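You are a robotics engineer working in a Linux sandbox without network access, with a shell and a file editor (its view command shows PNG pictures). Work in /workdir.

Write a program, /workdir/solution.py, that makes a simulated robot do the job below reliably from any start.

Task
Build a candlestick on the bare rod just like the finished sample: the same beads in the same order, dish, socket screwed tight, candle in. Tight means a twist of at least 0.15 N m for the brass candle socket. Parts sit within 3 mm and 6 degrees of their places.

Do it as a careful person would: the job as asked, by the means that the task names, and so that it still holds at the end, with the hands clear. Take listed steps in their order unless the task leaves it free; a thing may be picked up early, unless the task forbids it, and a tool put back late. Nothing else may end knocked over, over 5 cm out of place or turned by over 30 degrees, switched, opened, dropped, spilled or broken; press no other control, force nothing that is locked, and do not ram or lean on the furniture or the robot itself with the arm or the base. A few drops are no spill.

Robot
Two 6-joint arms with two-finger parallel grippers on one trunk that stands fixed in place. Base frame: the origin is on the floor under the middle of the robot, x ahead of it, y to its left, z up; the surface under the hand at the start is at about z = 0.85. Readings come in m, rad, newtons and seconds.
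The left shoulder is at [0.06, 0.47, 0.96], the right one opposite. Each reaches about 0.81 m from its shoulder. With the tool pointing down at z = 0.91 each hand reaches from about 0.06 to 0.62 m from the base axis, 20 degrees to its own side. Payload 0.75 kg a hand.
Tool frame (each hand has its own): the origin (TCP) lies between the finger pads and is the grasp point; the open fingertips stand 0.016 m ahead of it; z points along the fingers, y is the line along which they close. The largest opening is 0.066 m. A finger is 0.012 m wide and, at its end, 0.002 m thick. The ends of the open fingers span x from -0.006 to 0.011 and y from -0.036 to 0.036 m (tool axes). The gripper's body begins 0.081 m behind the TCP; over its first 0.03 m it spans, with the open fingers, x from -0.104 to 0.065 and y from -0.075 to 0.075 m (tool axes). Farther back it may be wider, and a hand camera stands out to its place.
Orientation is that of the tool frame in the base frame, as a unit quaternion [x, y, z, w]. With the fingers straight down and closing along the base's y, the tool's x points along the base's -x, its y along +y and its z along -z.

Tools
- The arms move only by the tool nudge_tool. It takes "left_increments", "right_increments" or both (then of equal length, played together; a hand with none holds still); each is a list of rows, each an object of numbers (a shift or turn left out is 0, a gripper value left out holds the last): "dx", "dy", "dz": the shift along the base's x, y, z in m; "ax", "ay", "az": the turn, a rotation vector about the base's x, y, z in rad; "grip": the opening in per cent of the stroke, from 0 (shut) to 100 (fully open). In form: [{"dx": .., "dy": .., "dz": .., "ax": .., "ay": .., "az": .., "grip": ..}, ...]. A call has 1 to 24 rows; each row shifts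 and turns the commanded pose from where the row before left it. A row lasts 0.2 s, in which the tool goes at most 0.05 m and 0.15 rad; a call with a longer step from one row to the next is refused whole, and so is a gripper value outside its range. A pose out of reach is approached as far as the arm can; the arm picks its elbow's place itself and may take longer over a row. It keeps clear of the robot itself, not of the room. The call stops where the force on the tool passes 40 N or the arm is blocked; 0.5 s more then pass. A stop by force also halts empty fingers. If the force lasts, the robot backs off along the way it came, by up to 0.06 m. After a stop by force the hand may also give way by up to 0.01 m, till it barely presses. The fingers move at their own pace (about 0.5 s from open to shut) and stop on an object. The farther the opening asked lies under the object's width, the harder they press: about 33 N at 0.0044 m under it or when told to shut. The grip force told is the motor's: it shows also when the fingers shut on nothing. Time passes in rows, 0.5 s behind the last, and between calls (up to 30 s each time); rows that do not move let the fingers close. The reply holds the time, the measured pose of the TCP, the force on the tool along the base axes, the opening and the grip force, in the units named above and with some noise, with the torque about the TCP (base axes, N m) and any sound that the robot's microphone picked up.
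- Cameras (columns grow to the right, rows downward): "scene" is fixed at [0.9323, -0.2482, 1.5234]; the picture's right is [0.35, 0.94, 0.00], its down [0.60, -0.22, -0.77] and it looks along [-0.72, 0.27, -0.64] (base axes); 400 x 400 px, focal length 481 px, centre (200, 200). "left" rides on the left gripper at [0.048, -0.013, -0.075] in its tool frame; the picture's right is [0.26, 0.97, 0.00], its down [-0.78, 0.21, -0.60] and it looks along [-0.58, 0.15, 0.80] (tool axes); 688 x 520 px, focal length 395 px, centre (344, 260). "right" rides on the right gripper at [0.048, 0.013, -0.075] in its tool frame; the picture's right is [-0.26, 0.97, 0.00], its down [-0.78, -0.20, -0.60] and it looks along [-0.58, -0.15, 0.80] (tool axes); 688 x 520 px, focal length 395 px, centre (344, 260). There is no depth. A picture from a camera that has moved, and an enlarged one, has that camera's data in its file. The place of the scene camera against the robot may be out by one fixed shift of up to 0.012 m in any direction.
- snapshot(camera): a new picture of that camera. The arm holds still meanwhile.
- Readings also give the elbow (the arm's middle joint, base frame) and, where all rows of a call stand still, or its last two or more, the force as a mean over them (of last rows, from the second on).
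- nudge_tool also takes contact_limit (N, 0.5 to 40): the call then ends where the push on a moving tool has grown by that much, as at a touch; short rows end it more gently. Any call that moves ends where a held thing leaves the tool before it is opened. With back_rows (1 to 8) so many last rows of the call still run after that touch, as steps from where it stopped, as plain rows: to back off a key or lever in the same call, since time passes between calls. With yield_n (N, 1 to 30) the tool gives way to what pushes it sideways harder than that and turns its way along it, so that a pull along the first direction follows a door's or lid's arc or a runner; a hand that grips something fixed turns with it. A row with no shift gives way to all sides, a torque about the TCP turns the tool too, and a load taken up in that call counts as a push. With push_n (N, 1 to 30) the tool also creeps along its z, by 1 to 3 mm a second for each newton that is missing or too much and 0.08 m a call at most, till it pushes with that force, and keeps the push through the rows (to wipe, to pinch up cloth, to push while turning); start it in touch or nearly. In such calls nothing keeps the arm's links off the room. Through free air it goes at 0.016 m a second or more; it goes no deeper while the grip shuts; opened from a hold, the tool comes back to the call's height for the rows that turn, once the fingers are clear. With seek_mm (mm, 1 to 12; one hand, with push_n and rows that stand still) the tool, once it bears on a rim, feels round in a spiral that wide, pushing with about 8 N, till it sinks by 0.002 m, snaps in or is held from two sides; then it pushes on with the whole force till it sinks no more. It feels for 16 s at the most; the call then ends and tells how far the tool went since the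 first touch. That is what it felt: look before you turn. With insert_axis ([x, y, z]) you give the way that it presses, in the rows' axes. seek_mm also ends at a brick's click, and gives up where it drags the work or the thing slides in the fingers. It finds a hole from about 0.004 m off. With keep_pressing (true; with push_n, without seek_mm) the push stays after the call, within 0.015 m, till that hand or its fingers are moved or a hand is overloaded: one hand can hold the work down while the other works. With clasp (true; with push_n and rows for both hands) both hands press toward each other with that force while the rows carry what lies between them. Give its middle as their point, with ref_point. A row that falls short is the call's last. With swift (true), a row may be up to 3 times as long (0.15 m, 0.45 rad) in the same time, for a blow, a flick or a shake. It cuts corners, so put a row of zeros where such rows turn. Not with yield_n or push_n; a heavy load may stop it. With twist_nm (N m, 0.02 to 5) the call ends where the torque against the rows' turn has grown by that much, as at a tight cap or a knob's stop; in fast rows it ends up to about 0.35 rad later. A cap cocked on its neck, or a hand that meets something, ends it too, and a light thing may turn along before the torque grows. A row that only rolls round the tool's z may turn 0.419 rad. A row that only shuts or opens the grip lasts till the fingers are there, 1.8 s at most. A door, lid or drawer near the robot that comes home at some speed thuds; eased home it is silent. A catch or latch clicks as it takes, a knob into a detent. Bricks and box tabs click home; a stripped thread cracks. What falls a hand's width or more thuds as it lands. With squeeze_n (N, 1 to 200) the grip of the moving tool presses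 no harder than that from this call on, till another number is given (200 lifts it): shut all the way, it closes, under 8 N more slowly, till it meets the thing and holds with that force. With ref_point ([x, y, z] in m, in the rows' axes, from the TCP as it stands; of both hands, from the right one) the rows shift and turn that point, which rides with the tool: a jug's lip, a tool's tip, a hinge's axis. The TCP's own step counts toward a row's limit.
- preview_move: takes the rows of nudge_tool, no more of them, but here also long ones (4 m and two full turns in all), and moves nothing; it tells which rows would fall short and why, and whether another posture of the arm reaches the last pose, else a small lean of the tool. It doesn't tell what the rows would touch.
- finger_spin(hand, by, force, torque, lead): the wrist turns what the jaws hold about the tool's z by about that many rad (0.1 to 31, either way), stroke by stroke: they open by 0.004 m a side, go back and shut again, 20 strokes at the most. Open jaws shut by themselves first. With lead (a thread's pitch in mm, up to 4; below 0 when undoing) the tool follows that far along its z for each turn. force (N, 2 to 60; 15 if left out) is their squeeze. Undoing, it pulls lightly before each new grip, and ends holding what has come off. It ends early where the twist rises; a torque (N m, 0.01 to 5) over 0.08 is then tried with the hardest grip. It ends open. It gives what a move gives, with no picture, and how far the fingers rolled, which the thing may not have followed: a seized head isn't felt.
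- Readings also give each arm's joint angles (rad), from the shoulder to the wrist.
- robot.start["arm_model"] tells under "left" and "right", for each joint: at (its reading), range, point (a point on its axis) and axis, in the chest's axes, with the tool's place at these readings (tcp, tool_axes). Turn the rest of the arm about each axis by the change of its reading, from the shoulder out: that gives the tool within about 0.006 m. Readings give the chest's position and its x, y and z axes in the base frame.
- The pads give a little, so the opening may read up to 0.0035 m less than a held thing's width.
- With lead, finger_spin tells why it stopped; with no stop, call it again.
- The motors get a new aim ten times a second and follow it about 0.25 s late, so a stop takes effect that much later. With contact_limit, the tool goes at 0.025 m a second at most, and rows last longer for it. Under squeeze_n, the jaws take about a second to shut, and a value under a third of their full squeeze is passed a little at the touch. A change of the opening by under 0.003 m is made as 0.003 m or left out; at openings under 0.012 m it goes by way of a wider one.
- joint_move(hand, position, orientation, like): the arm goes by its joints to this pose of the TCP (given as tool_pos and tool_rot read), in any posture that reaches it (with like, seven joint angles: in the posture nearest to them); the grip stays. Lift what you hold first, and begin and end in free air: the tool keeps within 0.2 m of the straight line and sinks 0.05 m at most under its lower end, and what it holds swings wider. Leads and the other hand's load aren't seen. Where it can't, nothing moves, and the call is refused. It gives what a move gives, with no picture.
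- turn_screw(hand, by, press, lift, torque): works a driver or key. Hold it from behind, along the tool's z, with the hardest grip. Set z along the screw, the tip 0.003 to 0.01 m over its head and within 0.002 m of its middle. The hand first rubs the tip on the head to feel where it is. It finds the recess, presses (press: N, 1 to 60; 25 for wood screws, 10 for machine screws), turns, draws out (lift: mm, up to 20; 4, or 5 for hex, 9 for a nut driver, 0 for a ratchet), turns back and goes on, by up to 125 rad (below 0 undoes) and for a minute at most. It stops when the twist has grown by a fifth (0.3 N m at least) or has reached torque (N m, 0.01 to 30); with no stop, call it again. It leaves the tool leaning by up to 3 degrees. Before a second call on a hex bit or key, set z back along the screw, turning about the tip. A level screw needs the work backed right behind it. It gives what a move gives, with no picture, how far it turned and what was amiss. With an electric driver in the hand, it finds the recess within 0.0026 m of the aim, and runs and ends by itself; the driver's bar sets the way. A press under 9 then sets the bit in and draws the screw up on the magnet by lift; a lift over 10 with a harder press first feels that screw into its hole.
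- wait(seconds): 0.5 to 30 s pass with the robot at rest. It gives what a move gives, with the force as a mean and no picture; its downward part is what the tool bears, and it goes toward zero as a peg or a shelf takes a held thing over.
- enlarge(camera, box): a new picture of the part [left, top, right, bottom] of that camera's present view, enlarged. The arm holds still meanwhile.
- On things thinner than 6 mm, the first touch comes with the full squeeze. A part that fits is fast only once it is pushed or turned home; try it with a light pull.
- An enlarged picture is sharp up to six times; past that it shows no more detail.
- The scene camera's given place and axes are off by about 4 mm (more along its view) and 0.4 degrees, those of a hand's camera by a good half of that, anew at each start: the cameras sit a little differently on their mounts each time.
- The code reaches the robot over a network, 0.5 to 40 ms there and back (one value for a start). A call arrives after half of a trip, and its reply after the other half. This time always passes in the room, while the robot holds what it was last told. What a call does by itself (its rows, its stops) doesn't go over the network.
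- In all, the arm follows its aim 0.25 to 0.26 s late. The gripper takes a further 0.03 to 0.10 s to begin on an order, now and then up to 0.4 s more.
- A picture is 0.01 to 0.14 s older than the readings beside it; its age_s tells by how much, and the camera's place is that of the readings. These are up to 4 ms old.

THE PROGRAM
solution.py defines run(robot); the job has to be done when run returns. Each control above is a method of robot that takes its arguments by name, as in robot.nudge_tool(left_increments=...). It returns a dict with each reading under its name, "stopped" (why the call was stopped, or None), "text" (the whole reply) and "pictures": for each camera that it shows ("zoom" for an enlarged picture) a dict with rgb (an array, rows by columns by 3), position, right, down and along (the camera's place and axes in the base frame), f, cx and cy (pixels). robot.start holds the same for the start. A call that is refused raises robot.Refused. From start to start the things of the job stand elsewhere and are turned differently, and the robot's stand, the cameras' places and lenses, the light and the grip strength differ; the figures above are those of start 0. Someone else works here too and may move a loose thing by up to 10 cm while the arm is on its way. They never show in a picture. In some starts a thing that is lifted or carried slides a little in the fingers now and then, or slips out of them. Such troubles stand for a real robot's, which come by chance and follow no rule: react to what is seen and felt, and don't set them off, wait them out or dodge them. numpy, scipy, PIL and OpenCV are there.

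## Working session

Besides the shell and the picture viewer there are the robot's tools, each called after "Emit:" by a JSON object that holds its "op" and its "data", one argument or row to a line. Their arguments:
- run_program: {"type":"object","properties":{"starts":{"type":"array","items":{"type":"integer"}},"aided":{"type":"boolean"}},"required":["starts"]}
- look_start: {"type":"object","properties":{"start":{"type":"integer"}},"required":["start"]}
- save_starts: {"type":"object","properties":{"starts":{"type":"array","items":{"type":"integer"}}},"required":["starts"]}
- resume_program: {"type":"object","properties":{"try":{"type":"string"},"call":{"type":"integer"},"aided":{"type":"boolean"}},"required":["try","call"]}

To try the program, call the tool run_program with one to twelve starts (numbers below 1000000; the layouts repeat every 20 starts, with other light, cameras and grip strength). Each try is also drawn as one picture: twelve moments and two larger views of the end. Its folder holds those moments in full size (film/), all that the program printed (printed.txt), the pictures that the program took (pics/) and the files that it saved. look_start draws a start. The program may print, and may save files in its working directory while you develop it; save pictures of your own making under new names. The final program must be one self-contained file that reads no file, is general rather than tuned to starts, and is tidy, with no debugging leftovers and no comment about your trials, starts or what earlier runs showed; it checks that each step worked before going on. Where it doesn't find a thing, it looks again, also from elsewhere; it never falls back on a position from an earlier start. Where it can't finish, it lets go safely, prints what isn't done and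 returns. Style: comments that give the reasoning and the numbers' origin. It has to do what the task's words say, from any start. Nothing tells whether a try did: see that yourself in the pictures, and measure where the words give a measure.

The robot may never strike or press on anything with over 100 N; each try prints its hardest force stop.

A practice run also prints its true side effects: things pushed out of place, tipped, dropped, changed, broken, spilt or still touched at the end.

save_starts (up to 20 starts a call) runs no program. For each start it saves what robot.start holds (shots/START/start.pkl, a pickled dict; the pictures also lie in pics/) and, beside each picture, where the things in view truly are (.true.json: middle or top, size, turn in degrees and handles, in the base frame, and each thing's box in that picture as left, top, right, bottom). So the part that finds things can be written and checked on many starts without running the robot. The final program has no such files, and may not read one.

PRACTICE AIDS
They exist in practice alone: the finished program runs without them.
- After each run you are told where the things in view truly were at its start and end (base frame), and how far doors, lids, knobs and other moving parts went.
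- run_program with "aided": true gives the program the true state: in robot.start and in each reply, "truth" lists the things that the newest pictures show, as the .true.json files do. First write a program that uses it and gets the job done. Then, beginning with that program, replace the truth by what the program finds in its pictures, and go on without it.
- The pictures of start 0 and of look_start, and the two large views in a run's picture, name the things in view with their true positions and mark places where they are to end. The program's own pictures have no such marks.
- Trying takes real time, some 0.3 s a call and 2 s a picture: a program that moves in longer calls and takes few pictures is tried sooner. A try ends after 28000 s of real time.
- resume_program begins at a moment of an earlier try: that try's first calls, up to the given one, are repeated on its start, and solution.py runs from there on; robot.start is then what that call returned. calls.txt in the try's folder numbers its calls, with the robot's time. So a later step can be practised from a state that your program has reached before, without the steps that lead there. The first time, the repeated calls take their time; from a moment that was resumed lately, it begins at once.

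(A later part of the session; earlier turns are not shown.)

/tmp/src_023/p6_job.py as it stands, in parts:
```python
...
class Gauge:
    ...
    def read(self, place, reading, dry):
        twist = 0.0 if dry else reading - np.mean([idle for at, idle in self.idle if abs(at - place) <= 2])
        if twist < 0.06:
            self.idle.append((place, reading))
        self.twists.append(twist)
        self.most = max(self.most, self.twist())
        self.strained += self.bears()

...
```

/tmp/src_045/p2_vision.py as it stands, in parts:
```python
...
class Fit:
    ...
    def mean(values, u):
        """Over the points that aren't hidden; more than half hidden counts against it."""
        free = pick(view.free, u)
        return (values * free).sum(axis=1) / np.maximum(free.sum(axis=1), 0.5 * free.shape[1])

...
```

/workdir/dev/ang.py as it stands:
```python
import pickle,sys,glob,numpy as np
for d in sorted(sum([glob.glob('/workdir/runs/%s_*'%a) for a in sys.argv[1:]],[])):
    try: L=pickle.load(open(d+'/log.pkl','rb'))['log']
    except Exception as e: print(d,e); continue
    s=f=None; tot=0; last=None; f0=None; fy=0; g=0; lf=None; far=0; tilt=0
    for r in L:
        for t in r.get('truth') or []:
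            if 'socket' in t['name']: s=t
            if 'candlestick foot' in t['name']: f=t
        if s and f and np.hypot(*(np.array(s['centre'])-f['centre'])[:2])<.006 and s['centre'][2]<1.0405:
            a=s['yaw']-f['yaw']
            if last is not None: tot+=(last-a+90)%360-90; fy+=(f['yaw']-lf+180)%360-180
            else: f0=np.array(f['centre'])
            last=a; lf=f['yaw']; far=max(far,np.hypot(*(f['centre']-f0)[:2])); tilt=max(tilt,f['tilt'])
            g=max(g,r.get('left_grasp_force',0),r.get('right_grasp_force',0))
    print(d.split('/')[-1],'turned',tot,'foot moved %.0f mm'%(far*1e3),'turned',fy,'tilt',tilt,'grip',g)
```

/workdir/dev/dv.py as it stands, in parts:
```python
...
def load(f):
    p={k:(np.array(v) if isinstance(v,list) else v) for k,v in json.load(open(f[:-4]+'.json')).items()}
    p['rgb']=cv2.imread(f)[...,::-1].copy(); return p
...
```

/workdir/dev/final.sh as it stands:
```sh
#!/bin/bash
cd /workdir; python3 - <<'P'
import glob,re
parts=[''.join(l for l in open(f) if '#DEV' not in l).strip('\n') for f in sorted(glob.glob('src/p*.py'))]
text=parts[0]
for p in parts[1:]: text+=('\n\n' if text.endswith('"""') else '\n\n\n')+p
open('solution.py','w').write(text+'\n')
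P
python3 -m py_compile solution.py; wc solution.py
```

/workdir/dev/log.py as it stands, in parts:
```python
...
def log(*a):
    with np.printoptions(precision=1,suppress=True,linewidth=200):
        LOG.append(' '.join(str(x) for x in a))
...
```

```bash
cd /workdir && OMP_NUM_THREADS=1 timeout 550 python3 dev/ang.py 041 042 043 044 | awk '{print $1,$3,$NF}' > /tmp/ang.txt; for r in $(awk '{print $1}' /tmp/ang.txt); do echo "$(grep "^$r " /tmp/ang.txt) $(grep -h SCREWED runs/$r/log.txt | tail -1 | cut -d' ' -f2)"; done | sort -k2 -n | column -c 200; sed -n '/^steady/,/SCREWED/p' runs/046_start93/log.txt | tail -16 | cut -c1-220;  sed -n '/^steady/,/SCREWED/p' runs/046_start95/log.txt | tail -16 | cut -c1-220
```

```text
  end [ 0.4  0.  -0.5] Fz 10 T 0.01 w 26.6 [0.317, -0.067, 1.034] -22.0 0 187.0
  socket sup 1.00 seen 1.00 [-0.2 -0.7 -0.2] [ 320.4  -67.8 1033.2]
  twist/Fz -1 1 1 -2 0 -0 4 -1 -4 | 13 16 14 14 13 11 8 13 8 sure -0.028 
  end [-0.8  0.5 -0.1] Fz 8 T 0.00 w 26.6 [0.317, -0.067, 1.033] -22.0 0 27.0
  socket sup 1.00 seen 1.00 [-0.3 -0.6 -0.5] [ 320.4  -67.7 1032.7]
  twist/Fz -1 -2 0 -1 -2 -1 5 7 15 | 12 4 8 4 3 10 15 10 16 sure 0.063 
  end [-0.   0.4 -0. ] Fz 16 T 0.18 w 26.3 [0.317, -0.067, 1.033] -22.0 0 227.0
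  socket sup 1.00 seen 1.00 [-0.7 -0.6 -0.4] [ 320.6  -67.6 1032.3]
  twist/Fz 14 8 13 17 14 19 19 23 20 19 | 4 0 2 0 -0 3 -1 0 -0 -1 sure 0.161 
  end [ 0.2 -0.7  0.4] Fz -1 T 0.22 w 26.6 [0.317, -0.068, 1.033] -22.0 0 204.0
  socket sup 1.00 seen 1.00 [ 0.2  0.  -0.2] [ 320.4  -67.8 1032.1]
  twist/Fz 23 25 | 5 -0 sure 0.181 
  end [-0.   0.1  1. ] Fz -0 T 0.28 w 26.5 [0.317, -0.068, 1.033] -22.0 0 201.0
  socket sup 1.00 seen 1.00 [0.3 0.  0.1] [ 320.6  -67.6 1032.2]
   steadier [284.1 -46.4 887.1] [ 0.7  0.3 25.5]
SCREWED 0.181 level 0.0
  end [-0.2  0.  -0.1] Fz 0 T 0.06 w 26.8 [0.346, -0.036, 1.033] -90.0 0 123.0
  socket sup 1.00 seen 1.00 [-0.1 -0.9 -0.4] [ 353.   -34.7 1033.4]
  twist/Fz 2 -1 -1 -1 -0 3 -1 8 11 | 8 8 6 7 -11 2 1 0 0 sure 0.032 
  end [-0.3  0.   1.1] Fz 0 T 0.19 w 26.4 [0.346, -0.036, 1.033] -90.0 0 323.0
  socket sup 0.99 seen 1.00 [-0.2 -0.6 -0.3] [ 352.9  -35.2 1033.1]
  twist/Fz 11 11 12 16 16 12 15 10 19 17 20 17 | 7 7 7 6 5 -0 1 -0 0 5 5 4 sure 0.140 
  end [-0.7 -0.3 -0.7] Fz 4 T 0.23 w 26.6 [0.345, -0.037, 1.033] -91.0 0 299.0
  socket sup 1.00 seen 1.00 [ 0.7 -0.  -0.2] [ 352.7  -35.3 1032.9]
  twist/Fz 24 23 | 9 5 sure 0.178 
  end [-0.2 -0.9 -0.6] Fz 5 T 0.30 w 26.6 [0.345, -0.037, 1.033] -91.0 0 296.0
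  socket sup 0.98 seen 1.00 [-0.4 -0.2  0. ] [ 352.2  -35.5 1033. ]
  twist/Fz 24 21 | 2 6 sure 0.168 
  end [-0.3  0.3 -0.5] Fz 6 T 0.28 w 26.6 [0.345, -0.037, 1.033] -91.0 0 293.0
  socket sup 0.99 seen 1.00 [ 0.1 -0.2 -0.3] [ 352.2  -35.7 1032.7]
   steadier [314.5 -19.2 887.4] [-0.1  0.2 25.4]
SCREWED 0.178 level 0.0bash: column: command not found
```

```bash
cd /workdir && for r in $(awk '{print $1}' /tmp/ang.txt); do echo "$(grep "^$r " /tmp/ang.txt | cut -d' ' -f2-) $(grep -h SCREWED runs/$r/log.txt | tail -1 | cut -d' ' -f2)"; done | sort -k1 -n | tr '\n' '|'; cat > /tmp/q.py <<'E'
import glob,re,numpy as np
# mean twist of the last 4 readings of a slow stroke against the angle at its end
rows=[]
for d in sorted(glob.glob('/workdir/runs/04[1-46]_*')):
    L=open(d+'/log.txt').read().split('\n')
    import pickle
    P=pickle.load(open(d+'/log.pkl','rb'))['log']
    s=f=None; tot=0; last=None; g=0
    for r in P:
        for t in r.get('truth') or []:
            if 'socket' in t['name']: s=t
            if 'candlestick foot' in t['name']: f=t
        if s and f and np.hypot(*(np.array(s['centre'])-f['centre'])[:2])<.006 and s['centre'][2]<1.0405:
            a=s['yaw']-f['yaw']
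            if last is not None: tot+=(last-a+90)%360-90
            last=a; g=max(g,r.get('left_grasp_force',0),r.get('right_grasp_force',0))
    if tot<2100 or tot>2300: continue
    T=[(i,l) for i,l in enumerate(L) if l.startswith('  twist/Fz')]
    A=[]
    for i,l in T:
        try: A.append(float(L[i+1].split()[-1]))
        except: A.append(np.nan)
    # the angle logged after a stroke is that of the picture before it
    for k in range(len(T)-12,len(T)):
        tw=[float(x) for x in T[k][1].split('|')[0].split()[1:]]
        start=tot-(A[k]-last)%360 if k>=len(T)-12 else 0
        end=tot-((A[k+1] if k+1<len(T) else last)-last)%360
        if 2140<start<=end and end-start<40 and k>len(T)-11: rows.append((g,start,end,np.mean(tw[-4:]),len(tw)))
R=np.array(rows)
for lo in range(2170,2215,4):
    for name,m in (('strong',R[:,0]>27),('weak',R[:,0]<=27)):
        x=R[m&(R[:,2]>=lo)&(R[:,2]<lo+4)]
        if len(x): print(lo,name,len(x),'twist %.1f +- %.1f'%(x[:,3].mean(),x[:,3].std()),'advance %.1f'%(x[:,2]-x[:,1]).mean(),end=' || ')
    print()
E
timeout 550 python3 /tmp/q.py
```

```text
0 0 |0 0 |0 0 |2185.0 21.8 0.127|2189.0 23.7 0.161|2190.0 24.7 0.166|2190.0 31.8 0.166|2191.0 26.9 0.169|2192.0 33.7 0.165|2193.0 21.9 0.169|2193.0 29.0 0.164|2193.0 29.8 0.166|2193.0 33.7 0.162|2193.0 33.9 0.170|2194.0 24.8 0.174|2194.0 26.7 0.169|2194.0 31.7 0.171|2194.0 32.7 0.184|2195.0 30.1 0.175|2195.0 33.8 0.175|2195.0 33.9 0.179|2196.0 31.8 0.199|2196.0 33.5 0.183|2196.0 33.7 0.172|2197.0 31.8 0.177|2197.0 31.9 0.165|2197.0 33.6 0.163|2198.0 33.7 0.162|2198.0 33.9 0.164|2199.0 29.6 0.177|2199.0 33.9 0.166|2200.0 24.9 0.162|2200.0 33.7 0.172|2200.0 33.7 0.182|2201.0 21.7 0.137|2201.0 30.7 0.160|2203.0 21.8 0.189|2203.0 22.8 0.164|2203.0 33.8 0.166|2205.0 21.9 0.141|2205.0 30.7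 0.183|2210.0 25.9 0.176|2170 strong 3 twist 4.1 +- 1.9 advance 22.3 || 2170 weak 1 twist 9.0 +- 0.0 advance 14.0 || 
2174 weak 4 twist 11.1 +- 3.1 advance 7.0 || 
2178 strong 1 twist 8.5 +- 0.0 advance 27.0 || 2178 weak 4 twist 10.2 +- 3.2 advance 7.5 || 
2182 strong 6 twist 8.5 +- 3.0 advance 21.8 || 2182 weak 10 twist 9.4 +- 3.1 advance 8.4 || 
2186 strong 9 twist 8.1 +- 4.2 advance 17.7 || 2186 weak 16 twist 11.6 +- 4.9 advance 9.5 || 
2190 strong 44 twist 15.0 +- 5.8 advance 7.9 || 2190 weak 21 twist 16.3 +- 4.4 advance 4.9 || 
2194 strong 39 twist 19.1 +- 4.5 advance 4.5 || 2194 weak 20 twist 16.3 +- 4.0 advance 2.4 || 
2198 strong 21 twist 19.5 +- 2.5 advance 2.8 || 2198 weak 18 twist 13.3 +- 3.4 advance 2.9 || 
2202 strong 5 twist 19.1 +- 3.0 advance 1.8 || 2202 weak 16 twist 15.8 +- 4.1 advance 1.6 || 
2206 weak 6 twist 13.4 +- 4.8 advance 1.7 || 
2210 weak 2 twist 14.1 +- 0.9 advance 1.0 || 
```

```bash
cd /workdir && grep -E " (21.[0-9]|22.[0-9])$" /tmp/ang.txt; r=$(grep 2185 /tmp/ang.txt | cut -d' ' -f1); sed -n '/^steady/,/SCREWED/p' runs/$r/log.txt | grep -v "socket sup" | (head -8; echo ...; tail -28) | cut -c1-200
```

```text
041_start64 2203.0 22.8
042_start18 2185.0 21.8
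042_start4 2205.0 21.9
042_start44 2201.0 21.7
044_start80 2203.0 21.8
044_start82 2193.0 21.9
steady left merit 1.37 swing 0.64
   touch [ 0.5 -0.6  1.7] [-1.7  3.3  2.8]
   pressed [ 0.1 -0.7  1.1] [ 0.7 -1.8 20.4]
    [ -40.5   15.1 -163.9] Fz 20 T 0.01 w 49.6 [0.395, -0.02, 1.039] -90.0 0 117.0
screw right tilt 0.45 1.0 -1.0
  twist/Fz 7 7 6 4 6 3 5 | 4 4 3 -5 -4 -4 -4 sure 0.000 
  end [-1.5 -0.6  0.2] Fz -4 T 0.05 w 47.9 [0.395, -0.02, 1.039] -90.0 0 117.0
  twist/Fz 2 2 -3 2 3 3 8 | 8 6 5 -5 -1 -1 1 sure -0.002 
...
```

```bash
cd /workdir && sed -n '/^steady/,/SCREWED/p' runs/042_start18/log.txt | grep -v "socket sup" | tail -30 | cut -c1-200; grep SCREWED runs/042_start18/log.txt
```

```text
  twist/Fz 2 2 1 -1 0 -0 2 | 8 6 6 -1 1 -0 0 sure -0.023 
  end [ 0.3 -0.6 -1.7] Fz 0 T 0.11 w 26.5 [0.395, -0.021, 1.034] -91.0 0 202.0
  twist/Fz 1 -3 2 -1 -2 2 -4 | 7 6 5 0 -1 0 -0 sure -0.036 
  end [ 2.2 -0.8 -2. ] Fz -0 T 0.05 w 25.8 [0.395, -0.022, 1.033] -91.0 0 87.0
  twist/Fz 0 4 -1 -0 1 3 -3 | 6 7 6 -3 0 0 1 sure -0.023 
  end [ 1.1 -0.9 -0.8] Fz 1 T 0.06 w 26.5 [0.395, -0.022, 1.033] -91.0 0 332.0
  twist/Fz 2 4 -0 -0 1 1 6 | 7 6 7 -6 2 1 -0 sure -0.012 
  end [ 0.1 -0.8 -2.2] Fz -0 T 0.15 w 26.5 [0.395, -0.022, 1.033] -91.0 0 218.0
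  twist/Fz 5 13 | 8 7 sure 0.046 
  end [ 0.3 -0.4  0. ] Fz 7 T 0.20 w 26.5 [0.395, -0.022, 1.033] -91.0 0 188.0
  twist/Fz 7 15 13 11 14 13 11 11 12 12 8 8 | 5 6 4 4 4 5 5 4 4 5 1 4 sure 0.095 
  end [0.4 1.7 0.2] Fz 4 T 0.15 w 26.2 [0.395, -0.022, 1.033] -91.0 0 174.0
  twist/Fz 3 14 16 7 | 2 5 5 5 sure 0.089 slipping
  end [-0.8  2.9  0.7] Fz 5 T 0.15 w 25.5 [0.395, -0.022, 1.033] -91.0 0 172.0
  twist/Fz 7 14 19 16 18 12 | 5 6 5 6 5 5 sure 0.127 slipping
  end [-1.3  1.5  0.4] Fz 5 T 0.20 w 25.8 [0.394, -0.023, 1.033] -92.0 0 170.0
  twist/Fz 12 8 9 13 2 | 6 5 5 4 4 sure 0.063 slipping
  end [-0.4  2.1 -0.3] Fz 4 T 0.10 w 25.8 [0.395, -0.023, 1.033] -92.0 0 169.0
  twist/Fz 17 15 15 2 15 12 11 15 12 13 8 12 | 5 5 4 5 5 5 4 5 2 4 4 4 sure 0.108 
  end [-0.1 -0.8 -1.8] Fz 4 T 0.19 w 26.9 [0.395, -0.023, 1.033] -92.0 0 166.0
  twist/Fz 11 15 10 9 21 | 5 5 3 5 5 sure 0.124 slipping
  end [-1.1  1.  -0.8] Fz 5 T 0.29 w 25.8 [0.395, -0.024, 1.033] -92.0 0 165.0
  twist/Fz 16 6 3 10 | 5 6 4 4 sure 0.080 slipping
  end [-0.7  2.4 -0.2] Fz 4 T 0.18 w 25.8 [0.395, -0.023, 1.033] -92.0 0 164.0
  twist/Fz 16 12 10 9 13 | 5 4 5 5 6 sure 0.082 slipping
  end [-0.8  1.  -0.3] Fz 6 T 0.21 w 25.8 [0.395, -0.023, 1.033] -93.0 0 164.0
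  twist/Fz 14 18 15 16 14 13 18 13 15 8 | 2 6 6 5 6 4 5 4 4 4 sure 0.122 slipping
  end [-0.9  0.3 -0. ] Fz 4 T 0.15 w 25.8 [0.394, -0.025, 1.033] -94.0 0 161.0
   steadier [353.9  -3.8 886.9] [ 0.7 -1.8 20.4]
SCREWED 0.127 level 0.0
SCREWED 0.127 level 0.0
```

```bash
cd /workdir && cp -r src /tmp/src_046 && dev/final.sh && awk 'length>120' solution.py; grep -nE "log\(|DEV|truth|MISS" solution.py; python3 -m pyflakes solution.py 2>&1 | head
```

```text
  2407  16094 124427 solution.py
python3.13: No module named pyflakes
```

Emit:
{"op": "run_program", "data": {
  "starts": [1200,2301,3402,4503,5604,6705,7806,8907,9008,10117,11218,12319]
}}

```text
start 1200: the program ran to its end; ended at 996 s after 805 calls; force stops 0; side effects: none; picture: runs/047_start1200/film.png
truly, at the start (base frame, m): candlestick foot middle [0.35, 0.022, 0.939], turned -86.0 degrees; teal cone bead middle [0.351, -0.186, 0.86], turned -40.0 degrees; yellow ball bead middle [0.26, 0.008, 0.863], turned 159.0 degrees; purple ring bead middle [0.457, -0.054, 0.857], turned -79.0 degrees; pink drum bead middle [0.312, 0.238, 0.861], turned -4.0 degrees; black disc bead middle [0.275, -0.088, 0.856], turned -93.0 degrees; orange spindle bead middle [0.323, 0.142, 0.86], turned -43.0 degrees; green ball bead middle [0.275, -0.231, 0.863], turned -159.0 degrees; grey drip dish middle [0.441, 0.135, 0.855], turned -88.0 degrees; cream candle middle [0.27, -0.177, 0.89], turned 46.0 degrees; brass candle socket middle [0.375, -0.306, 0.865], turned 119.0 degrees; finished sample candlestick middle [0.405, 0.256, 0.98], turned -83.0 degrees; blue ball bead middle [0.356, -0.08, 0.863], turned -90.0 degrees; candle block middle [0.438, -0.17, 0.862], turned -90.0 degrees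; red ring bead middle [0.452, 0.03, 0.857], turned -90.0 degrees; clean paper cup middle [0.54, 0.095, 0.892], turned -125.0 degrees
truly, at the end (base frame, m): candlestick foot middle [0.348, 0.023, 0.939], turned -86.0 degrees; teal cone bead middle [0.348, 0.024, 0.884], turned -59.0 degrees; yellow ball bead middle [0.348, 0.023, 0.907], turned -134.0 degrees; purple ring bead middle [0.347, 0.023, 0.927], turned -67.0 degrees; pink drum bead middle [0.347, 0.023, 0.945], turned -40.0 degrees; black disc bead middle [0.348, 0.023, 0.962], turned -104.0 degrees; orange spindle bead middle [0.348, 0.023, 0.978], turned -88.0 degrees; green ball bead middle [0.347, 0.023, 1.001], turned 169.0 degrees; grey drip dish middle [0.347, 0.023, 1.018], turned -103.0 degrees; cream candle middle [0.348, 0.023, 1.07], turned 61.0 degrees; brass candle socket middle [0.348, 0.023, 1.033], turned 156.0 degrees; finished sample candlestick middle [0.405, 0.256, 0.98], turned -83.0 degrees; candle block middle [0.438, -0.17, 0.862], turned -90.0 degrees; clean paper cup middle [0.54, 0.285, 0.892], turned -95.0 degrees; blue ball bead middle [0.356, -0.08, 0.863], turned -90.0 degrees; scale tare button middle [0.544, -0.235, 0.869], slid to -0.0 (shut 0.0, open 0.002)
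truly, parts that move: scale tare button slides from 0 (shut) to 2 (open) mm: -0 at the start, -0 to -0 on the way, -0 at the end
Setback: it has slipped out.
The teal bead is in place.
The yellow bead is in place.
The purple bead is in place.
The pink bead is in place.
The black bead is in place.
The orange bead is in place.
The green bead is in place.
The dish is in place.
The socket is in place.
The candle is in place.
The socket is tight: at least 0.168 N m.

start 2301: the program ran to its end; ended at 1014 s after 813 calls; force stops 0; side effects: none; picture: runs/047_start2301/film.png
truly, at the start (base frame, m): candlestick foot middle [0.335, 0.068, 0.939], turned -91.0 degrees; teal cone bead middle [0.429, -0.204, 0.86], turned -75.0 degrees; yellow ball bead middle [0.258, 0.221, 0.863], turned 102.0 degrees; purple ring bead middle [0.44, -0.031, 0.857], turned -84.0 degrees; pink drum bead middle [0.294, 0.29, 0.861], turned 147.0 degrees; black disc bead middle [0.288, -0.03, 0.856], turned -90.0 degrees; orange spindle bead middle [0.325, 0.162, 0.86], turned -95.0 degrees; green ball bead middle [0.378, -0.103, 0.863], turned -4.0 degrees; grey drip dish middle [0.433, 0.18, 0.855], turned -115.0 degrees; cream candle middle [0.282, -0.189, 0.89], turned 110.0 degrees; brass candle socket middle [0.332, -0.234, 0.865], turned 13.0 degrees; blue ball bead middle [0.356, -0.03, 0.863], turned -90.0 degrees; finished sample candlestick middle [0.419, 0.311, 0.98], turned -76.0 degrees; red ring bead middle [0.452, 0.08, 0.857], turned -90.0 degrees; candle block middle [0.438, -0.12, 0.862], turned -90.0 degrees; clean paper cup middle [0.55, 0.05, 0.892], turned -80.0 degrees
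truly, at the end (base frame, m): candlestick foot middle [0.291, 0.084, 0.939], turned -89.0 degrees; teal cone bead middle [0.292, 0.085, 0.884], turned -93.0 degrees; yellow ball bead middle [0.292, 0.084, 0.907], turned 157.0 degrees; purple ring bead middle [0.291, 0.084, 0.927], turned -95.0 degrees; pink drum bead middle [0.292, 0.085, 0.945], turned -172.0 degrees; black disc bead middle [0.291, 0.085, 0.962], turned -54.0 degrees; orange spindle bead middle [0.291, 0.084, 0.978], turned -71.0 degrees; green ball bead middle [0.291, 0.084, 1.001], turned -31.0 degrees; grey drip dish middle [0.291, 0.085, 1.018], turned -171.0 degrees; cream candle middle [0.292, 0.084, 1.07], turned 122.0 degrees; brass candle socket middle [0.291, 0.084, 1.033], turned -41.0 degrees; finished sample candlestick middle [0.419, 0.311, 0.98], turned -76.0 degrees; clean paper cup middle [0.54, 0.335, 0.892], turned -95.0 degrees; clean paper cup middle [0.55, 0.24, 0.892], turned -40.0 degrees; candle block middle [0.438, -0.12, 0.862], turned -90.0 degrees
truly, parts that move: scale tare button slides from 0 (shut) to 2 (open) mm: -0 at the start, -0 to -0 on the way, -0 at the end
The teal bead is in place.
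The yellow bead is in place.
The purple bead is in place.
The pink bead is in place.
The black bead is in place.
The orange bead is in place.
The green bead is in place.
The dish is in place.
The socket is in place.
The candle is in place.
The socket is tight: at least 0.165 N m.

start 3402: the program ran to its end; ended at 1084 s after 883 calls; force stops 0; side effects: none; picture: runs/047_start3402/film.png
truly, at the start (base frame, m): candlestick foot middle [0.354, 0.037, 0.939], turned -87.0 degrees; teal cone bead middle [0.349, -0.198, 0.86], turned -87.0 degrees; yellow ball bead middle [0.287, 0.149, 0.863], turned -47.0 degrees; purple ring bead middle [0.44, -0.087, 0.857], turned 125.0 degrees; pink drum bead middle [0.249, 0.225, 0.861], turned -59.0 degrees; black disc bead middle [0.291, -0.069, 0.856], turned 178.0 degrees; orange spindle bead middle [0.355, 0.139, 0.86], turned -93.0 degrees; green ball bead middle [0.302, -0.315, 0.863], turned 63.0 degrees; grey drip dish middle [0.444, 0.141, 0.855], turned -89.0 degrees; cream candle middle [0.314, -0.128, 0.89], turned 7.0 degrees; brass candle socket middle [0.393, -0.266, 0.865], turned -164.0 degrees; blue ball bead middle [0.356, -0.08, 0.863], turned -90.0 degrees; finished sample candlestick middle [0.41, 0.256, 0.98], turned -85.0 degrees; red ring bead middle [0.452, 0.03, 0.857], turned -90.0 degrees; candle block middle [0.438, -0.17, 0.862], turned -90.0 degrees; clean paper cup middle [0.55, 0.0, 0.892], turned -80.0 degrees
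truly, at the end (base frame, m): candlestick foot middle [0.352, 0.039, 0.939], turned -89.0 degrees; teal cone bead middle [0.352, 0.039, 0.884], turned -112.0 degrees; yellow ball bead middle [0.351, 0.039, 0.907], turned -67.0 degrees; purple ring bead middle [0.352, 0.039, 0.927], turned 88.0 degrees; pink drum bead middle [0.352, 0.039, 0.945], turned -6.0 degrees; black disc bead middle [0.352, 0.04, 0.962], turned 164.0 degrees; orange spindle bead middle [0.353, 0.039, 0.978], turned -154.0 degrees; green ball bead middle [0.353, 0.039, 1.001], turned 125.0 degrees; grey drip dish middle [0.352, 0.039, 1.018], turned -140.0 degrees; cream candle middle [0.352, 0.039, 1.07], turned 5.0 degrees; brass candle socket middle [0.352, 0.039, 1.033], turned -140.0 degrees; finished sample candlestick middle [0.41, 0.256, 0.98], turned -85.0 degrees; candle block middle [0.438, -0.17, 0.862], turned -90.0 degrees; clean paper cup middle [0.54, 0.285, 0.892], turned -95.0 degrees; blue ball bead middle [0.356, -0.08, 0.863], turned -90.0 degrees; scale tare button middle [0.544, -0.235, 0.869], slid to -0.0 (shut 0.0, open 0.002)
truly, parts that move: scale tare button slides from 0 (shut) to 2 (open) mm: -0 at the start, -0 to -0 on the way, -0 at the end
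The teal bead is in place.
The yellow bead is in place.
The purple bead is in place.
The pink bead is in place.
The black bead is in place.
Setback: the fingers missed it.
The orange bead is in place.
The green bead is in place.
Setback: stopped in row 1 (left hand): the held thing left the tool; the commanded pose is now the measured one.
The dish is in place.
The socket is in place.
The candle is in place.
The socket is tight: at least 0.180 N m.

start 4503: the program ran to its end; ended at 995 s after 807 calls; force stops 0; side effects: none; picture: runs/047_start4503/film.png
truly, at the start (base frame, m): candlestick foot middle [0.447, -0.078, 0.939], turned -95.0 degrees; teal cone bead middle [0.366, -0.271, 0.86], turned -92.0 degrees; yellow ball bead middle [0.405, 0.023, 0.863], turned -86.0 degrees; purple ring bead middle [0.546, -0.136, 0.857], turned -89.0 degrees; pink drum bead middle [0.383, 0.195, 0.861], turned -56.0 degrees; black disc bead middle [0.363, -0.181, 0.856], turned -87.0 degrees; orange spindle bead middle [0.381, 0.104, 0.86], turned 94.0 degrees; green ball bead middle [0.475, -0.38, 0.863], turned 102.0 degrees; grey drip dish middle [0.488, 0.035, 0.855], turned -103.0 degrees; cream candle middle [0.452, -0.246, 0.89], turned -72.0 degrees; brass candle socket middle [0.543, -0.413, 0.865], turned -52.0 degrees; blue ball bead middle [0.456, -0.18, 0.863], turned -90.0 degrees; finished sample candlestick middle [0.498, 0.14, 0.98], turned -87.0 degrees; candle block middle [0.538, -0.27, 0.862], turned -90.0 degrees; red ring bead middle [0.552, -0.07, 0.857], turned -90.0 degrees; clean paper cup middle [0.65, -0.1, 0.892], turned -80.0 degrees
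truly, at the end (base frame, m): candlestick foot middle [0.445, -0.08, 0.939], turned -96.0 degrees; teal cone bead middle [0.445, -0.08, 0.884], turned -23.0 degrees; yellow ball bead middle [0.445, -0.08, 0.907], turned -58.0 degrees; purple ring bead middle [0.446, -0.08, 0.927], turned -104.0 degrees; pink drum bead middle [0.445, -0.079, 0.945], turned -116.0 degrees; black disc bead middle [0.446, -0.08, 0.962], turned -36.0 degrees; orange spindle bead middle [0.445, -0.08, 0.978], turned 79.0 degrees; green ball bead middle [0.445, -0.08, 1.001], turned 173.0 degrees; grey drip dish middle [0.446, -0.08, 1.018], turned -117.0 degrees; cream candle middle [0.445, -0.079, 1.07], turned -21.0 degrees; brass candle socket middle [0.445, -0.08, 1.033], turned -14.0 degrees; blue ball bead middle [0.456, -0.18, 0.863], turned -90.0 degrees; finished sample candlestick middle [0.498, 0.14, 0.98], turned -87.0 degrees; candle block middle [0.538, -0.27, 0.862], turned -90.0 degrees
truly, parts that move: scale tare button slides from 0 (shut) to 2 (open) mm: -0 at the start, -0 to -0 on the way, -0 at the end
The teal bead is in place.
The yellow bead is in place.
The purple bead is in place.
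The pink bead is in place.
Setback: it isn't where it was.
The black bead is in place.
The orange bead is in place.
The green bead is in place.
The dish is in place.
The socket is in place.
The candle is in place.
The socket is tight: at least 0.165 N m.

start 5604: the program ran to its end; ended at 969 s after 752 calls; force stops 0; side effects: none; picture: runs/047_start5604/film.png
truly, at the start (base frame, m): candlestick foot middle [0.32, -0.03, 0.939], turned -97.0 degrees; teal cone bead middle [0.312, -0.348, 0.86], turned -11.0 degrees; yellow ball bead middle [0.274, 0.245, 0.863], turned 101.0 degrees; purple ring bead middle [0.471, -0.152, 0.857], turned -83.0 degrees; pink drum bead middle [0.379, 0.116, 0.861], turned 168.0 degrees; black disc bead middle [0.279, -0.136, 0.856], turned -93.0 degrees; orange spindle bead middle [0.292, 0.091, 0.86], turned -97.0 degrees; green ball bead middle [0.267, -0.213, 0.863], turned -6.0 degrees; grey drip dish middle [0.446, 0.101, 0.854], turned -4.0 degrees; cream candle middle [0.295, -0.274, 0.89], turned -43.0 degrees; brass candle socket middle [0.405, -0.297, 0.865], turned 151.0 degrees; finished sample candlestick middle [0.404, 0.215, 0.98], turned -75.0 degrees; blue ball bead middle [0.356, -0.13, 0.863], turned -90.0 degrees; red ring bead middle [0.452, -0.02, 0.857], turned -90.0 degrees; candle block middle [0.438, -0.22, 0.862], turned -90.0 degrees; clean paper cup middle [0.55, 0.14, 0.892], turned -40.0 degrees
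truly, at the end (base frame, m): candlestick foot middle [0.319, -0.032, 0.939], turned -98.0 degrees; teal cone bead middle [0.318, -0.032, 0.884], turned 7.0 degrees; yellow ball bead middle [0.319, -0.032, 0.907], turned 141.0 degrees; purple ring bead middle [0.319, -0.032, 0.927], turned -80.0 degrees; pink drum bead middle [0.319, -0.032, 0.945], turned 91.0 degrees; black disc bead middle [0.318, -0.032, 0.962], turned -43.0 degrees; orange spindle bead middle [0.318, -0.032, 0.978], turned -74.0 degrees; green ball bead middle [0.318, -0.032, 1.001], turned 40.0 degrees; grey drip dish middle [0.319, -0.032, 1.018], turned -65.0 degrees; cream candle middle [0.319, -0.032, 1.07], turned 12.0 degrees; brass candle socket middle [0.319, -0.032, 1.033], turned 100.0 degrees; finished sample candlestick middle [0.404, 0.215, 0.98], turned -75.0 degrees; candle block middle [0.438, -0.22, 0.862], turned -90.0 degrees; blue ball bead middle [0.356, -0.13, 0.863], turned -90.0 degrees; scale tare button middle [0.544, -0.285, 0.869], slid to -0.0 (shut 0.0, open 0.002); clean paper cup middle [0.54, 0.235, 0.892], turned -95.0 degrees
truly, parts that move: scale tare button slides from 0 (shut) to 2 (open) mm: -0 at the start, -0 to -0 on the way, -0 at the end
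The teal bead is in place.
The yellow bead is in place.
The purple bead is in place.
The pink bead is in place.
The black bead is in place.
The orange bead is in place.
The green bead is in place.
The dish is in place.
The socket is in place.
The candle is in place.
The socket is tight: at least 0.168 N m.

start 6705: the program ran to its end; ended at 966 s after 787 calls; force stops 0; side effects: none; picture: runs/047_start6705/film.png
truly, at the start (base frame, m): candlestick foot middle [0.399, -0.013, 0.939], turned -88.0 degrees; teal cone bead middle [0.403, -0.217, 0.86], turned -94.0 degrees; yellow ball bead middle [0.308, 0.111, 0.863], turned 101.0 degrees; purple ring bead middle [0.497, -0.132, 0.857], turned 38.0 degrees; pink drum bead middle [0.322, 0.177, 0.861], turned 158.0 degrees; black disc bead middle [0.321, -0.129, 0.856], turned 95.0 degrees; orange spindle bead middle [0.379, 0.088, 0.86], turned -77.0 degrees; green ball bead middle [0.481, -0.317, 0.863], turned -12.0 degrees; grey drip dish middle [0.475, 0.101, 0.855], turned -102.0 degrees; cream candle middle [0.319, -0.279, 0.89], turned 117.0 degrees; brass candle socket middle [0.382, -0.295, 0.865], turned -65.0 degrees; finished sample candlestick middle [0.422, 0.211, 0.98], turned -81.0 degrees; blue ball bead middle [0.406, -0.13, 0.863], turned -90.0 degrees; candle block middle [0.488, -0.22, 0.862], turned -90.0 degrees; red ring bead middle [0.502, -0.02, 0.857], turned -90.0 degrees; clean paper cup middle [0.6, 0.14, 0.892], turned -40.0 degrees
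truly, at the end (base frame, m): candlestick foot middle [0.396, -0.013, 0.939], turned -91.0 degrees; teal cone bead middle [0.396, -0.013, 0.884], turned -107.0 degrees; yellow ball bead middle [0.396, -0.014, 0.907], turned 102.0 degrees; purple ring bead middle [0.396, -0.013, 0.927], turned 29.0 degrees; pink drum bead middle [0.396, -0.013, 0.945], turned 109.0 degrees; black disc bead middle [0.396, -0.013, 0.962], turned 141.0 degrees; orange spindle bead middle [0.396, -0.014, 0.978], turned -113.0 degrees; green ball bead middle [0.396, -0.014, 1.001], turned -22.0 degrees; grey drip dish middle [0.396, -0.014, 1.018], turned -126.0 degrees; cream candle middle [0.397, -0.013, 1.07], turned 168.0 degrees; brass candle socket middle [0.396, -0.013, 1.033], turned -138.0 degrees; finished sample candlestick middle [0.422, 0.211, 0.98], turned -81.0 degrees; candle block middle [0.488, -0.22, 0.862], turned -90.0 degrees; blue ball bead middle [0.406, -0.13, 0.863], turned -90.0 degrees
truly, parts that move: scale tare button slides from 0 (shut) to 2 (open) mm: -0 at the start, -0 to -0 on the way, -0 at the end
The teal bead is in place.
The yellow bead is in place.
The purple bead is in place.
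The pink bead is in place.
Setback: it isn't where it was.
The black bead is in place.
The orange bead is in place.
The green bead is in place.
The dish is in place.
The socket is in place.
The candle is in place.
The socket is tight: at least 0.180 N m.

start 7806: the program ran to its end; ended at 988 s after 814 calls; force stops 0; side effects: none; picture: runs/047_start7806/film.png
truly, at the start (base frame, m): candlestick foot middle [0.445, 0.08, 0.939], turned -90.0 degrees; teal cone bead middle [0.427, -0.1, 0.86], turned 12.0 degrees; yellow ball bead middle [0.359, 0.053, 0.863], turned -134.0 degrees; purple ring bead middle [0.376, 0.204, 0.857], turned -1.0 degrees; pink drum bead middle [0.406, 0.274, 0.861], turned -7.0 degrees; black disc bead middle [0.397, -0.026, 0.856], turned -91.0 degrees; orange spindle bead middle [0.448, 0.189, 0.86], turned -75.0 degrees; green ball bead middle [0.544, -0.25, 0.863], turned -71.0 degrees; grey drip dish middle [0.534, 0.193, 0.855], turned -89.0 degrees; cream candle middle [0.398, -0.216, 0.89], turned 15.0 degrees; brass candle socket middle [0.428, -0.161, 0.865], turned 29.0 degrees; finished sample candlestick middle [0.509, 0.31, 0.98], turned -77.0 degrees; blue ball bead middle [0.456, -0.03, 0.863], turned -90.0 degrees; clean paper cup middle [0.64, 0.335, 0.892], turned -95.0 degrees; red ring bead middle [0.552, 0.08, 0.857], turned -90.0 degrees; clean paper cup middle [0.65, 0.24, 0.892], turned -40.0 degrees
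truly, at the end (base frame, m): candlestick foot middle [0.443, 0.08, 0.939], turned -93.0 degrees; teal cone bead middle [0.443, 0.079, 0.884], turned 20.0 degrees; yellow ball bead middle [0.443, 0.08, 0.907], turned -149.0 degrees; purple ring bead middle [0.443, 0.08, 0.927], turned -33.0 degrees; pink drum bead middle [0.443, 0.08, 0.945], turned -49.0 degrees; black disc bead middle [0.443, 0.08, 0.962], turned -113.0 degrees; orange spindle bead middle [0.443, 0.08, 0.978], turned -125.0 degrees; green ball bead middle [0.443, 0.08, 1.001], turned -81.0 degrees; grey drip dish middle [0.443, 0.08, 1.018], turned -133.0 degrees; cream candle middle [0.443, 0.079, 1.07], turned 35.0 degrees; brass candle socket middle [0.443, 0.08, 1.033], turned 20.0 degrees; finished sample candlestick middle [0.509, 0.31, 0.98], turned -77.0 degrees
truly, parts that move: scale tare button slides from 0 (shut) to 2 (open) mm: -0 at the start, -0 to -0 on the way, -0 at the end
The teal bead is in place.
The yellow bead is in place.
The purple bead is in place.
The pink bead is in place.
The black bead is in place.
The orange bead is in place.
The green bead is in place.
The dish is in place.
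The socket is in place.
The candle is in place.
The socket is tight: at least 0.175 N m.

start 8907: the program ran to its end; ended at 1003 s after 804 calls; force stops 0; side effects: none; picture: runs/047_start8907/film.png
truly, at the start (base frame, m): candlestick foot middle [0.406, -0.045, 0.939], turned -94.0 degrees; teal cone bead middle [0.357, -0.311, 0.86], turned -25.0 degrees; yellow ball bead middle [0.399, 0.051, 0.863], turned 32.0 degrees; purple ring bead middle [0.473, -0.158, 0.857], turned -100.0 degrees; pink drum bead middle [0.503, 0.06, 0.861], turned -13.0 degrees; black disc bead middle [0.35, -0.189, 0.856], turned -88.0 degrees; orange spindle bead middle [0.303, -0.109, 0.86], turned 108.0 degrees; green ball bead middle [0.504, -0.342, 0.863], turned -44.0 degrees; grey drip dish middle [0.306, 0.162, 0.854], turned 88.0 degrees; cream candle middle [0.454, -0.429, 0.89], turned -119.0 degrees; brass candle socket middle [0.329, -0.458, 0.865], turned -165.0 degrees; finished sample candlestick middle [0.45, 0.166, 0.98], turned -76.0 degrees; blue ball bead middle [0.406, -0.18, 0.863], turned -90.0 degrees; candle block middle [0.488, -0.27, 0.862], turned -90.0 degrees; red ring bead middle [0.502, -0.07, 0.857], turned -90.0 degrees; clean paper cup middle [0.59, -0.005, 0.892], turned -125.0 degrees
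truly, at the end (base frame, m): candlestick foot middle [0.406, -0.048, 0.939], turned -96.0 degrees; teal cone bead middle [0.406, -0.048, 0.884], turned 54.0 degrees; yellow ball bead middle [0.406, -0.048, 0.907], turned -4.0 degrees; purple ring bead middle [0.405, -0.048, 0.927], turned -69.0 degrees; pink drum bead middle [0.405, -0.048, 0.945], turned -74.0 degrees; black disc bead middle [0.405, -0.048, 0.962], turned -19.0 degrees; orange spindle bead middle [0.406, -0.048, 0.978], turned 116.0 degrees; green ball bead middle [0.406, -0.048, 1.001], turned 74.0 degrees; grey drip dish middle [0.406, -0.048, 1.018], turned 100.0 degrees; cream candle middle [0.405, -0.048, 1.07], turned -41.0 degrees; brass candle socket middle [0.406, -0.048, 1.033], turned 176.0 degrees; finished sample candlestick middle [0.45, 0.166, 0.98], turned -76.0 degrees; blue ball bead middle [0.406, -0.18, 0.863], turned -90.0 degrees; candle block middle [0.488, -0.27, 0.862], turned -90.0 degrees
truly, parts that move: scale tare button slides from 0 (shut) to 2 (open) mm: -0 at the start, -0 to -0 on the way, -0 at the end
The teal bead is in place.
The yellow bead is in place.
The purple bead is in place.
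The pink bead is in place.
The black bead is in place.
The orange bead is in place.
The green bead is in place.
The dish is in place.
The socket is in place.
The candle is in place.
The socket is tight: at least 0.164 N m.

start 9008: the program ran to its end; ended at 519 s after 412 calls; force stops 0; side effects: none; picture: runs/047_start9008/film.png
truly, at the start (base frame, m): candlestick foot middle [0.405, -0.032, 0.939], turned -95.0 degrees; teal cone bead middle [0.327, -0.287, 0.86], turned -30.0 degrees; yellow ball bead middle [0.317, 0.106, 0.863], turned -129.0 degrees; purple ring bead middle [0.474, -0.134, 0.857], turned -86.0 degrees; pink drum bead middle [0.318, 0.187, 0.861], turned -104.0 degrees; black disc bead middle [0.303, 0.014, 0.856], turned 1.0 degrees; orange spindle bead middle [0.406, 0.079, 0.86], turned -94.0 degrees; green ball bead middle [0.39, -0.384, 0.863], turned 0.0 degrees; grey drip dish middle [0.487, 0.076, 0.855], turned -82.0 degrees; cream candle middle [0.335, -0.168, 0.89], turned -72.0 degrees; brass candle socket middle [0.371, -0.222, 0.865], turned -99.0 degrees; blue ball bead middle [0.406, -0.13, 0.863], turned -90.0 degrees; finished sample candlestick middle [0.443, 0.188, 0.98], turned -83.0 degrees; candle block middle [0.488, -0.22, 0.862], turned -90.0 degrees; red ring bead middle [0.502, -0.02, 0.857], turned -90.0 degrees; clean paper cup middle [0.6, -0.05, 0.892], turned -80.0 degrees
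truly, at the end (base frame, m): candlestick foot middle [0.406, -0.033, 0.939], turned -95.0 degrees; teal cone bead middle [0.406, -0.033, 0.884], turned 46.0 degrees; yellow ball bead middle [0.405, -0.032, 0.907], turned -120.0 degrees; purple ring bead middle [0.406, -0.033, 0.927], turned -125.0 degrees; pink drum bead middle [0.405, -0.033, 0.945], turned -72.0 degrees; black disc bead middle [0.406, -0.032, 0.962], turned 25.0 degrees; orange spindle bead middle [0.406, -0.033, 0.978], turned -137.0 degrees; green ball bead middle [0.406, -0.033, 1.001], turned 78.0 degrees; grey drip dish middle [0.521, 0.143, 0.855], turned -82.0 degrees; cream candle middle [0.335, -0.168, 0.89], turned -72.0 degrees; brass candle socket middle [0.371, -0.222, 0.865], turned -99.0 degrees; finished sample candlestick middle [0.443, 0.188, 0.98], turned -83.0 degrees; blue ball bead middle [0.406, -0.13, 0.863], turned -90.0 degrees; candle block middle [0.488, -0.22, 0.862], turned -90.0 degrees
truly, parts that move: scale tare button slides from 0 (shut) to 2 (open) mm: -0 at the start, -0 to -0 on the way, -0 at the end
The teal bead is in place.
The yellow bead is in place.
The purple bead is in place.
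The pink bead is in place.
The black bead is in place.
The orange bead is in place.
The green bead is in place.
Setback: it isn't where it was.
Setback: it isn't where it was.
Setback: no hand can get at the dish.
Stopped: the dish can't be found. Not done: dish, socket, candle.

start 10117: the program ran to its end; ended at 958 s after 791 calls; force stops 0; side effects: none; picture: runs/047_start10117/film.png
truly, at the start (base frame, m): candlestick foot middle [0.376, 0.094, 0.939], turned 89.0 degrees; teal cone bead middle [0.358, -0.105, 0.86], turned -67.0 degrees; yellow ball bead middle [0.317, 0.211, 0.863], turned -112.0 degrees; purple ring bead middle [0.509, -0.022, 0.857], turned -74.0 degrees; pink drum bead middle [0.306, 0.324, 0.861], turned 164.0 degrees; black disc bead middle [0.332, -0.03, 0.856], turned -95.0 degrees; orange spindle bead middle [0.406, 0.194, 0.86], turned -94.0 degrees; green ball bead middle [0.343, -0.216, 0.863], turned 17.0 degrees; grey drip dish middle [0.485, 0.174, 0.855], turned -91.0 degrees; cream candle middle [0.515, -0.215, 0.89], turned 115.0 degrees; brass candle socket middle [0.429, -0.182, 0.865], turned -13.0 degrees; finished sample candlestick middle [0.464, 0.295, 0.98], turned -81.0 degrees; blue ball bead middle [0.406, -0.03, 0.863], turned -90.0 degrees; candle block middle [0.488, -0.12, 0.862], turned -90.0 degrees; clean paper cup middle [0.59, 0.335, 0.892], turned -95.0 degrees; red ring bead middle [0.502, 0.08, 0.857], turned -90.0 degrees
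truly, at the end (base frame, m): candlestick foot middle [0.374, 0.095, 0.939], turned 90.0 degrees; teal cone bead middle [0.374, 0.096, 0.884], turned -39.0 degrees; yellow ball bead middle [0.374, 0.095, 0.907], turned -50.0 degrees; purple ring bead middle [0.374, 0.096, 0.927], turned -32.0 degrees; pink drum bead middle [0.374, 0.095, 0.945], turned 166.0 degrees; black disc bead middle [0.374, 0.095, 0.962], turned -121.0 degrees; orange spindle bead middle [0.373, 0.095, 0.978], turned -106.0 degrees; green ball bead middle [0.374, 0.096, 1.001], turned 77.0 degrees; grey drip dish middle [0.374, 0.095, 1.018], turned -151.0 degrees; cream candle middle [0.374, 0.095, 1.07], turned -180.0 degrees; brass candle socket middle [0.374, 0.095, 1.033], turned 15.0 degrees; finished sample candlestick middle [0.464, 0.295, 0.98], turned -81.0 degrees
truly, parts that move: scale tare button slides from 0 (shut) to 2 (open) mm: -0 at the start, -0 to -0 on the way, -0 at the end
The teal bead is in place.
The yellow bead is in place.
The purple bead is in place.
The pink bead is in place.
The black bead is in place.
The orange bead is in place.
The green bead is in place.
The dish is in place.
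The socket is in place.
The candle is in place.
The socket is tight: at least 0.193 N m.

start 11218: the program ran to its end; ended at 987 s after 804 calls; force stops 0; side effects: none; picture: runs/047_start11218/film.png
truly, at the start (base frame, m): candlestick foot middle [0.395, -0.02, 0.939], turned -90.0 degrees; teal cone bead middle [0.353, -0.244, 0.86], turned 18.0 degrees; yellow ball bead middle [0.31, -0.012, 0.863], turned -113.0 degrees; purple ring bead middle [0.48, -0.126, 0.857], turned 170.0 degrees; pink drum bead middle [0.314, 0.169, 0.861], turned 22.0 degrees; black disc bead middle [0.346, -0.118, 0.856], turned -105.0 degrees; orange spindle bead middle [0.379, 0.092, 0.86], turned 43.0 degrees; green ball bead middle [0.459, -0.299, 0.863], turned -41.0 degrees; grey drip dish middle [0.482, 0.108, 0.855], turned -94.0 degrees; cream candle middle [0.387, -0.317, 0.89], turned 171.0 degrees; brass candle socket middle [0.42, -0.212, 0.865], turned 38.0 degrees; finished sample candlestick middle [0.444, 0.211, 0.98], turned -82.0 degrees; blue ball bead middle [0.406, -0.13, 0.863], turned -90.0 degrees; red ring bead middle [0.502, -0.02, 0.857], turned -90.0 degrees; candle block middle [0.488, -0.22, 0.862], turned -90.0 degrees; clean paper cup middle [0.59, 0.235, 0.892], turned -95.0 degrees
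truly, at the end (base frame, m): candlestick foot middle [0.395, -0.022, 0.939], turned -91.0 degrees; teal cone bead middle [0.395, -0.022, 0.884], turned 90.0 degrees; yellow ball bead middle [0.395, -0.021, 0.907], turned -146.0 degrees; purple ring bead middle [0.395, -0.021, 0.927], turned -154.0 degrees; pink drum bead middle [0.395, -0.021, 0.945], turned 56.0 degrees; black disc bead middle [0.395, -0.021, 0.962], turned -63.0 degrees; orange spindle bead middle [0.395, -0.021, 0.978], turned 2.0 degrees; green ball bead middle [0.395, -0.022, 1.001], turned -103.0 degrees; grey drip dish middle [0.395, -0.022, 1.018], turned -159.0 degrees; cream candle middle [0.395, -0.021, 1.07], turned 164.0 degrees; brass candle socket middle [0.395, -0.022, 1.033], turned 61.0 degrees; finished sample candlestick middle [0.444, 0.211, 0.98], turned -82.0 degrees; candle block middle [0.488, -0.22, 0.862], turned -90.0 degrees; blue ball bead middle [0.406, -0.13, 0.863], turned -90.0 degrees
truly, parts that move: scale tare button slides from 0 (shut) to 2 (open) mm: -0 at the start, -0 to -0 on the way, -0 at the end
The teal bead is in place.
The yellow bead is in place.
The purple bead is in place.
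The pink bead is in place.
The black bead is in place.
The orange bead is in place.
The green bead is in place.
The dish is in place.
The socket is in place.
The candle is in place.
The socket is tight: at least 0.166 N m.

start 12319: the program ran to its end; ended at 1163 s after 918 calls; force stops 1, the hardest at 40 N; side effects: none; picture: runs/047_start12319/film.png
truly, at the start (base frame, m): candlestick foot middle [0.348, -0.032, 0.939], turned -92.0 degrees; teal cone bead middle [0.276, -0.201, 0.86], turned 87.0 degrees; yellow ball bead middle [0.258, -0.059, 0.863], turned 117.0 degrees; purple ring bead middle [0.455, -0.107, 0.857], turned -76.0 degrees; pink drum bead middle [0.285, 0.213, 0.861], turned 118.0 degrees; black disc bead middle [0.288, -0.13, 0.856], turned -90.0 degrees; orange spindle bead middle [0.308, 0.079, 0.86], turned 11.0 degrees; green ball bead middle [0.449, -0.302, 0.863], turned 57.0 degrees; grey drip dish middle [0.407, 0.075, 0.855], turned -83.0 degrees; cream candle middle [0.38, -0.21, 0.896], turned -120.0 degrees; brass candle socket middle [0.345, -0.381, 0.865], turned -85.0 degrees; finished sample candlestick middle [0.415, 0.209, 0.98], turned -69.0 degrees; blue ball bead middle [0.356, -0.13, 0.863], turned -90.0 degrees; candle block middle [0.38, -0.21, 0.862], turned -120.0 degrees; red ring bead middle [0.452, -0.02, 0.857], turned -90.0 degrees; clean paper cup middle [0.54, 0.045, 0.892], turned -125.0 degrees
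truly, at the end (base frame, m): candlestick foot middle [0.348, -0.036, 0.939], turned -94.0 degrees; teal cone bead middle [0.348, -0.036, 0.884], turned 32.0 degrees; yellow ball bead middle [0.348, -0.036, 0.907], turned 107.0 degrees; purple ring bead middle [0.348, -0.036, 0.927], turned -64.0 degrees; pink drum bead middle [0.347, -0.036, 0.945], turned -119.0 degrees; black disc bead middle [0.348, -0.036, 0.962], turned -118.0 degrees; orange spindle bead middle [0.348, -0.036, 0.978], turned 33.0 degrees; green ball bead middle [0.348, -0.036, 1.001], turned 48.0 degrees; grey drip dish middle [0.348, -0.036, 1.018], turned -133.0 degrees; cream candle middle [0.348, -0.036, 1.07], turned -69.0 degrees; brass candle socket middle [0.348, -0.036, 1.033], turned -50.0 degrees; finished sample candlestick middle [0.415, 0.209, 0.98], turned -69.0 degrees; candle block middle [0.38, -0.21, 0.862], turned -120.0 degrees; blue ball bead middle [0.356, -0.13, 0.863], turned -90.0 degrees; scale tare button middle [0.544, -0.285, 0.869], slid to -0.0 (shut 0.0, open 0.002); clean paper cup middle [0.54, 0.235, 0.892], turned -95.0 degrees
truly, parts that move: scale tare button slides from 0 (shut) to 2 (open) mm: -0 at the start, -0 to -0 on the way, -0 at the end
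The teal bead is in place.
The yellow bead is in place.
The purple bead is in place.
Setback: stopped in row 6 (left hand): the held thing left the tool; the commanded pose is now the measured one.
Setback: it isn't where it was.
Setback: stopped in row 1 (left hand): the force on the tool passed its limit at 40 N (the readings are from after the stop); the commanded pose is now the measured one.
The pink bead is in place.
The black bead is in place.
The orange bead is in place.
The green bead is in place.
The dish is in place.
The socket is in place.
Setback: it isn't where it was.
The candle is in place.
The socket is tight: at least 0.166 N m.
```

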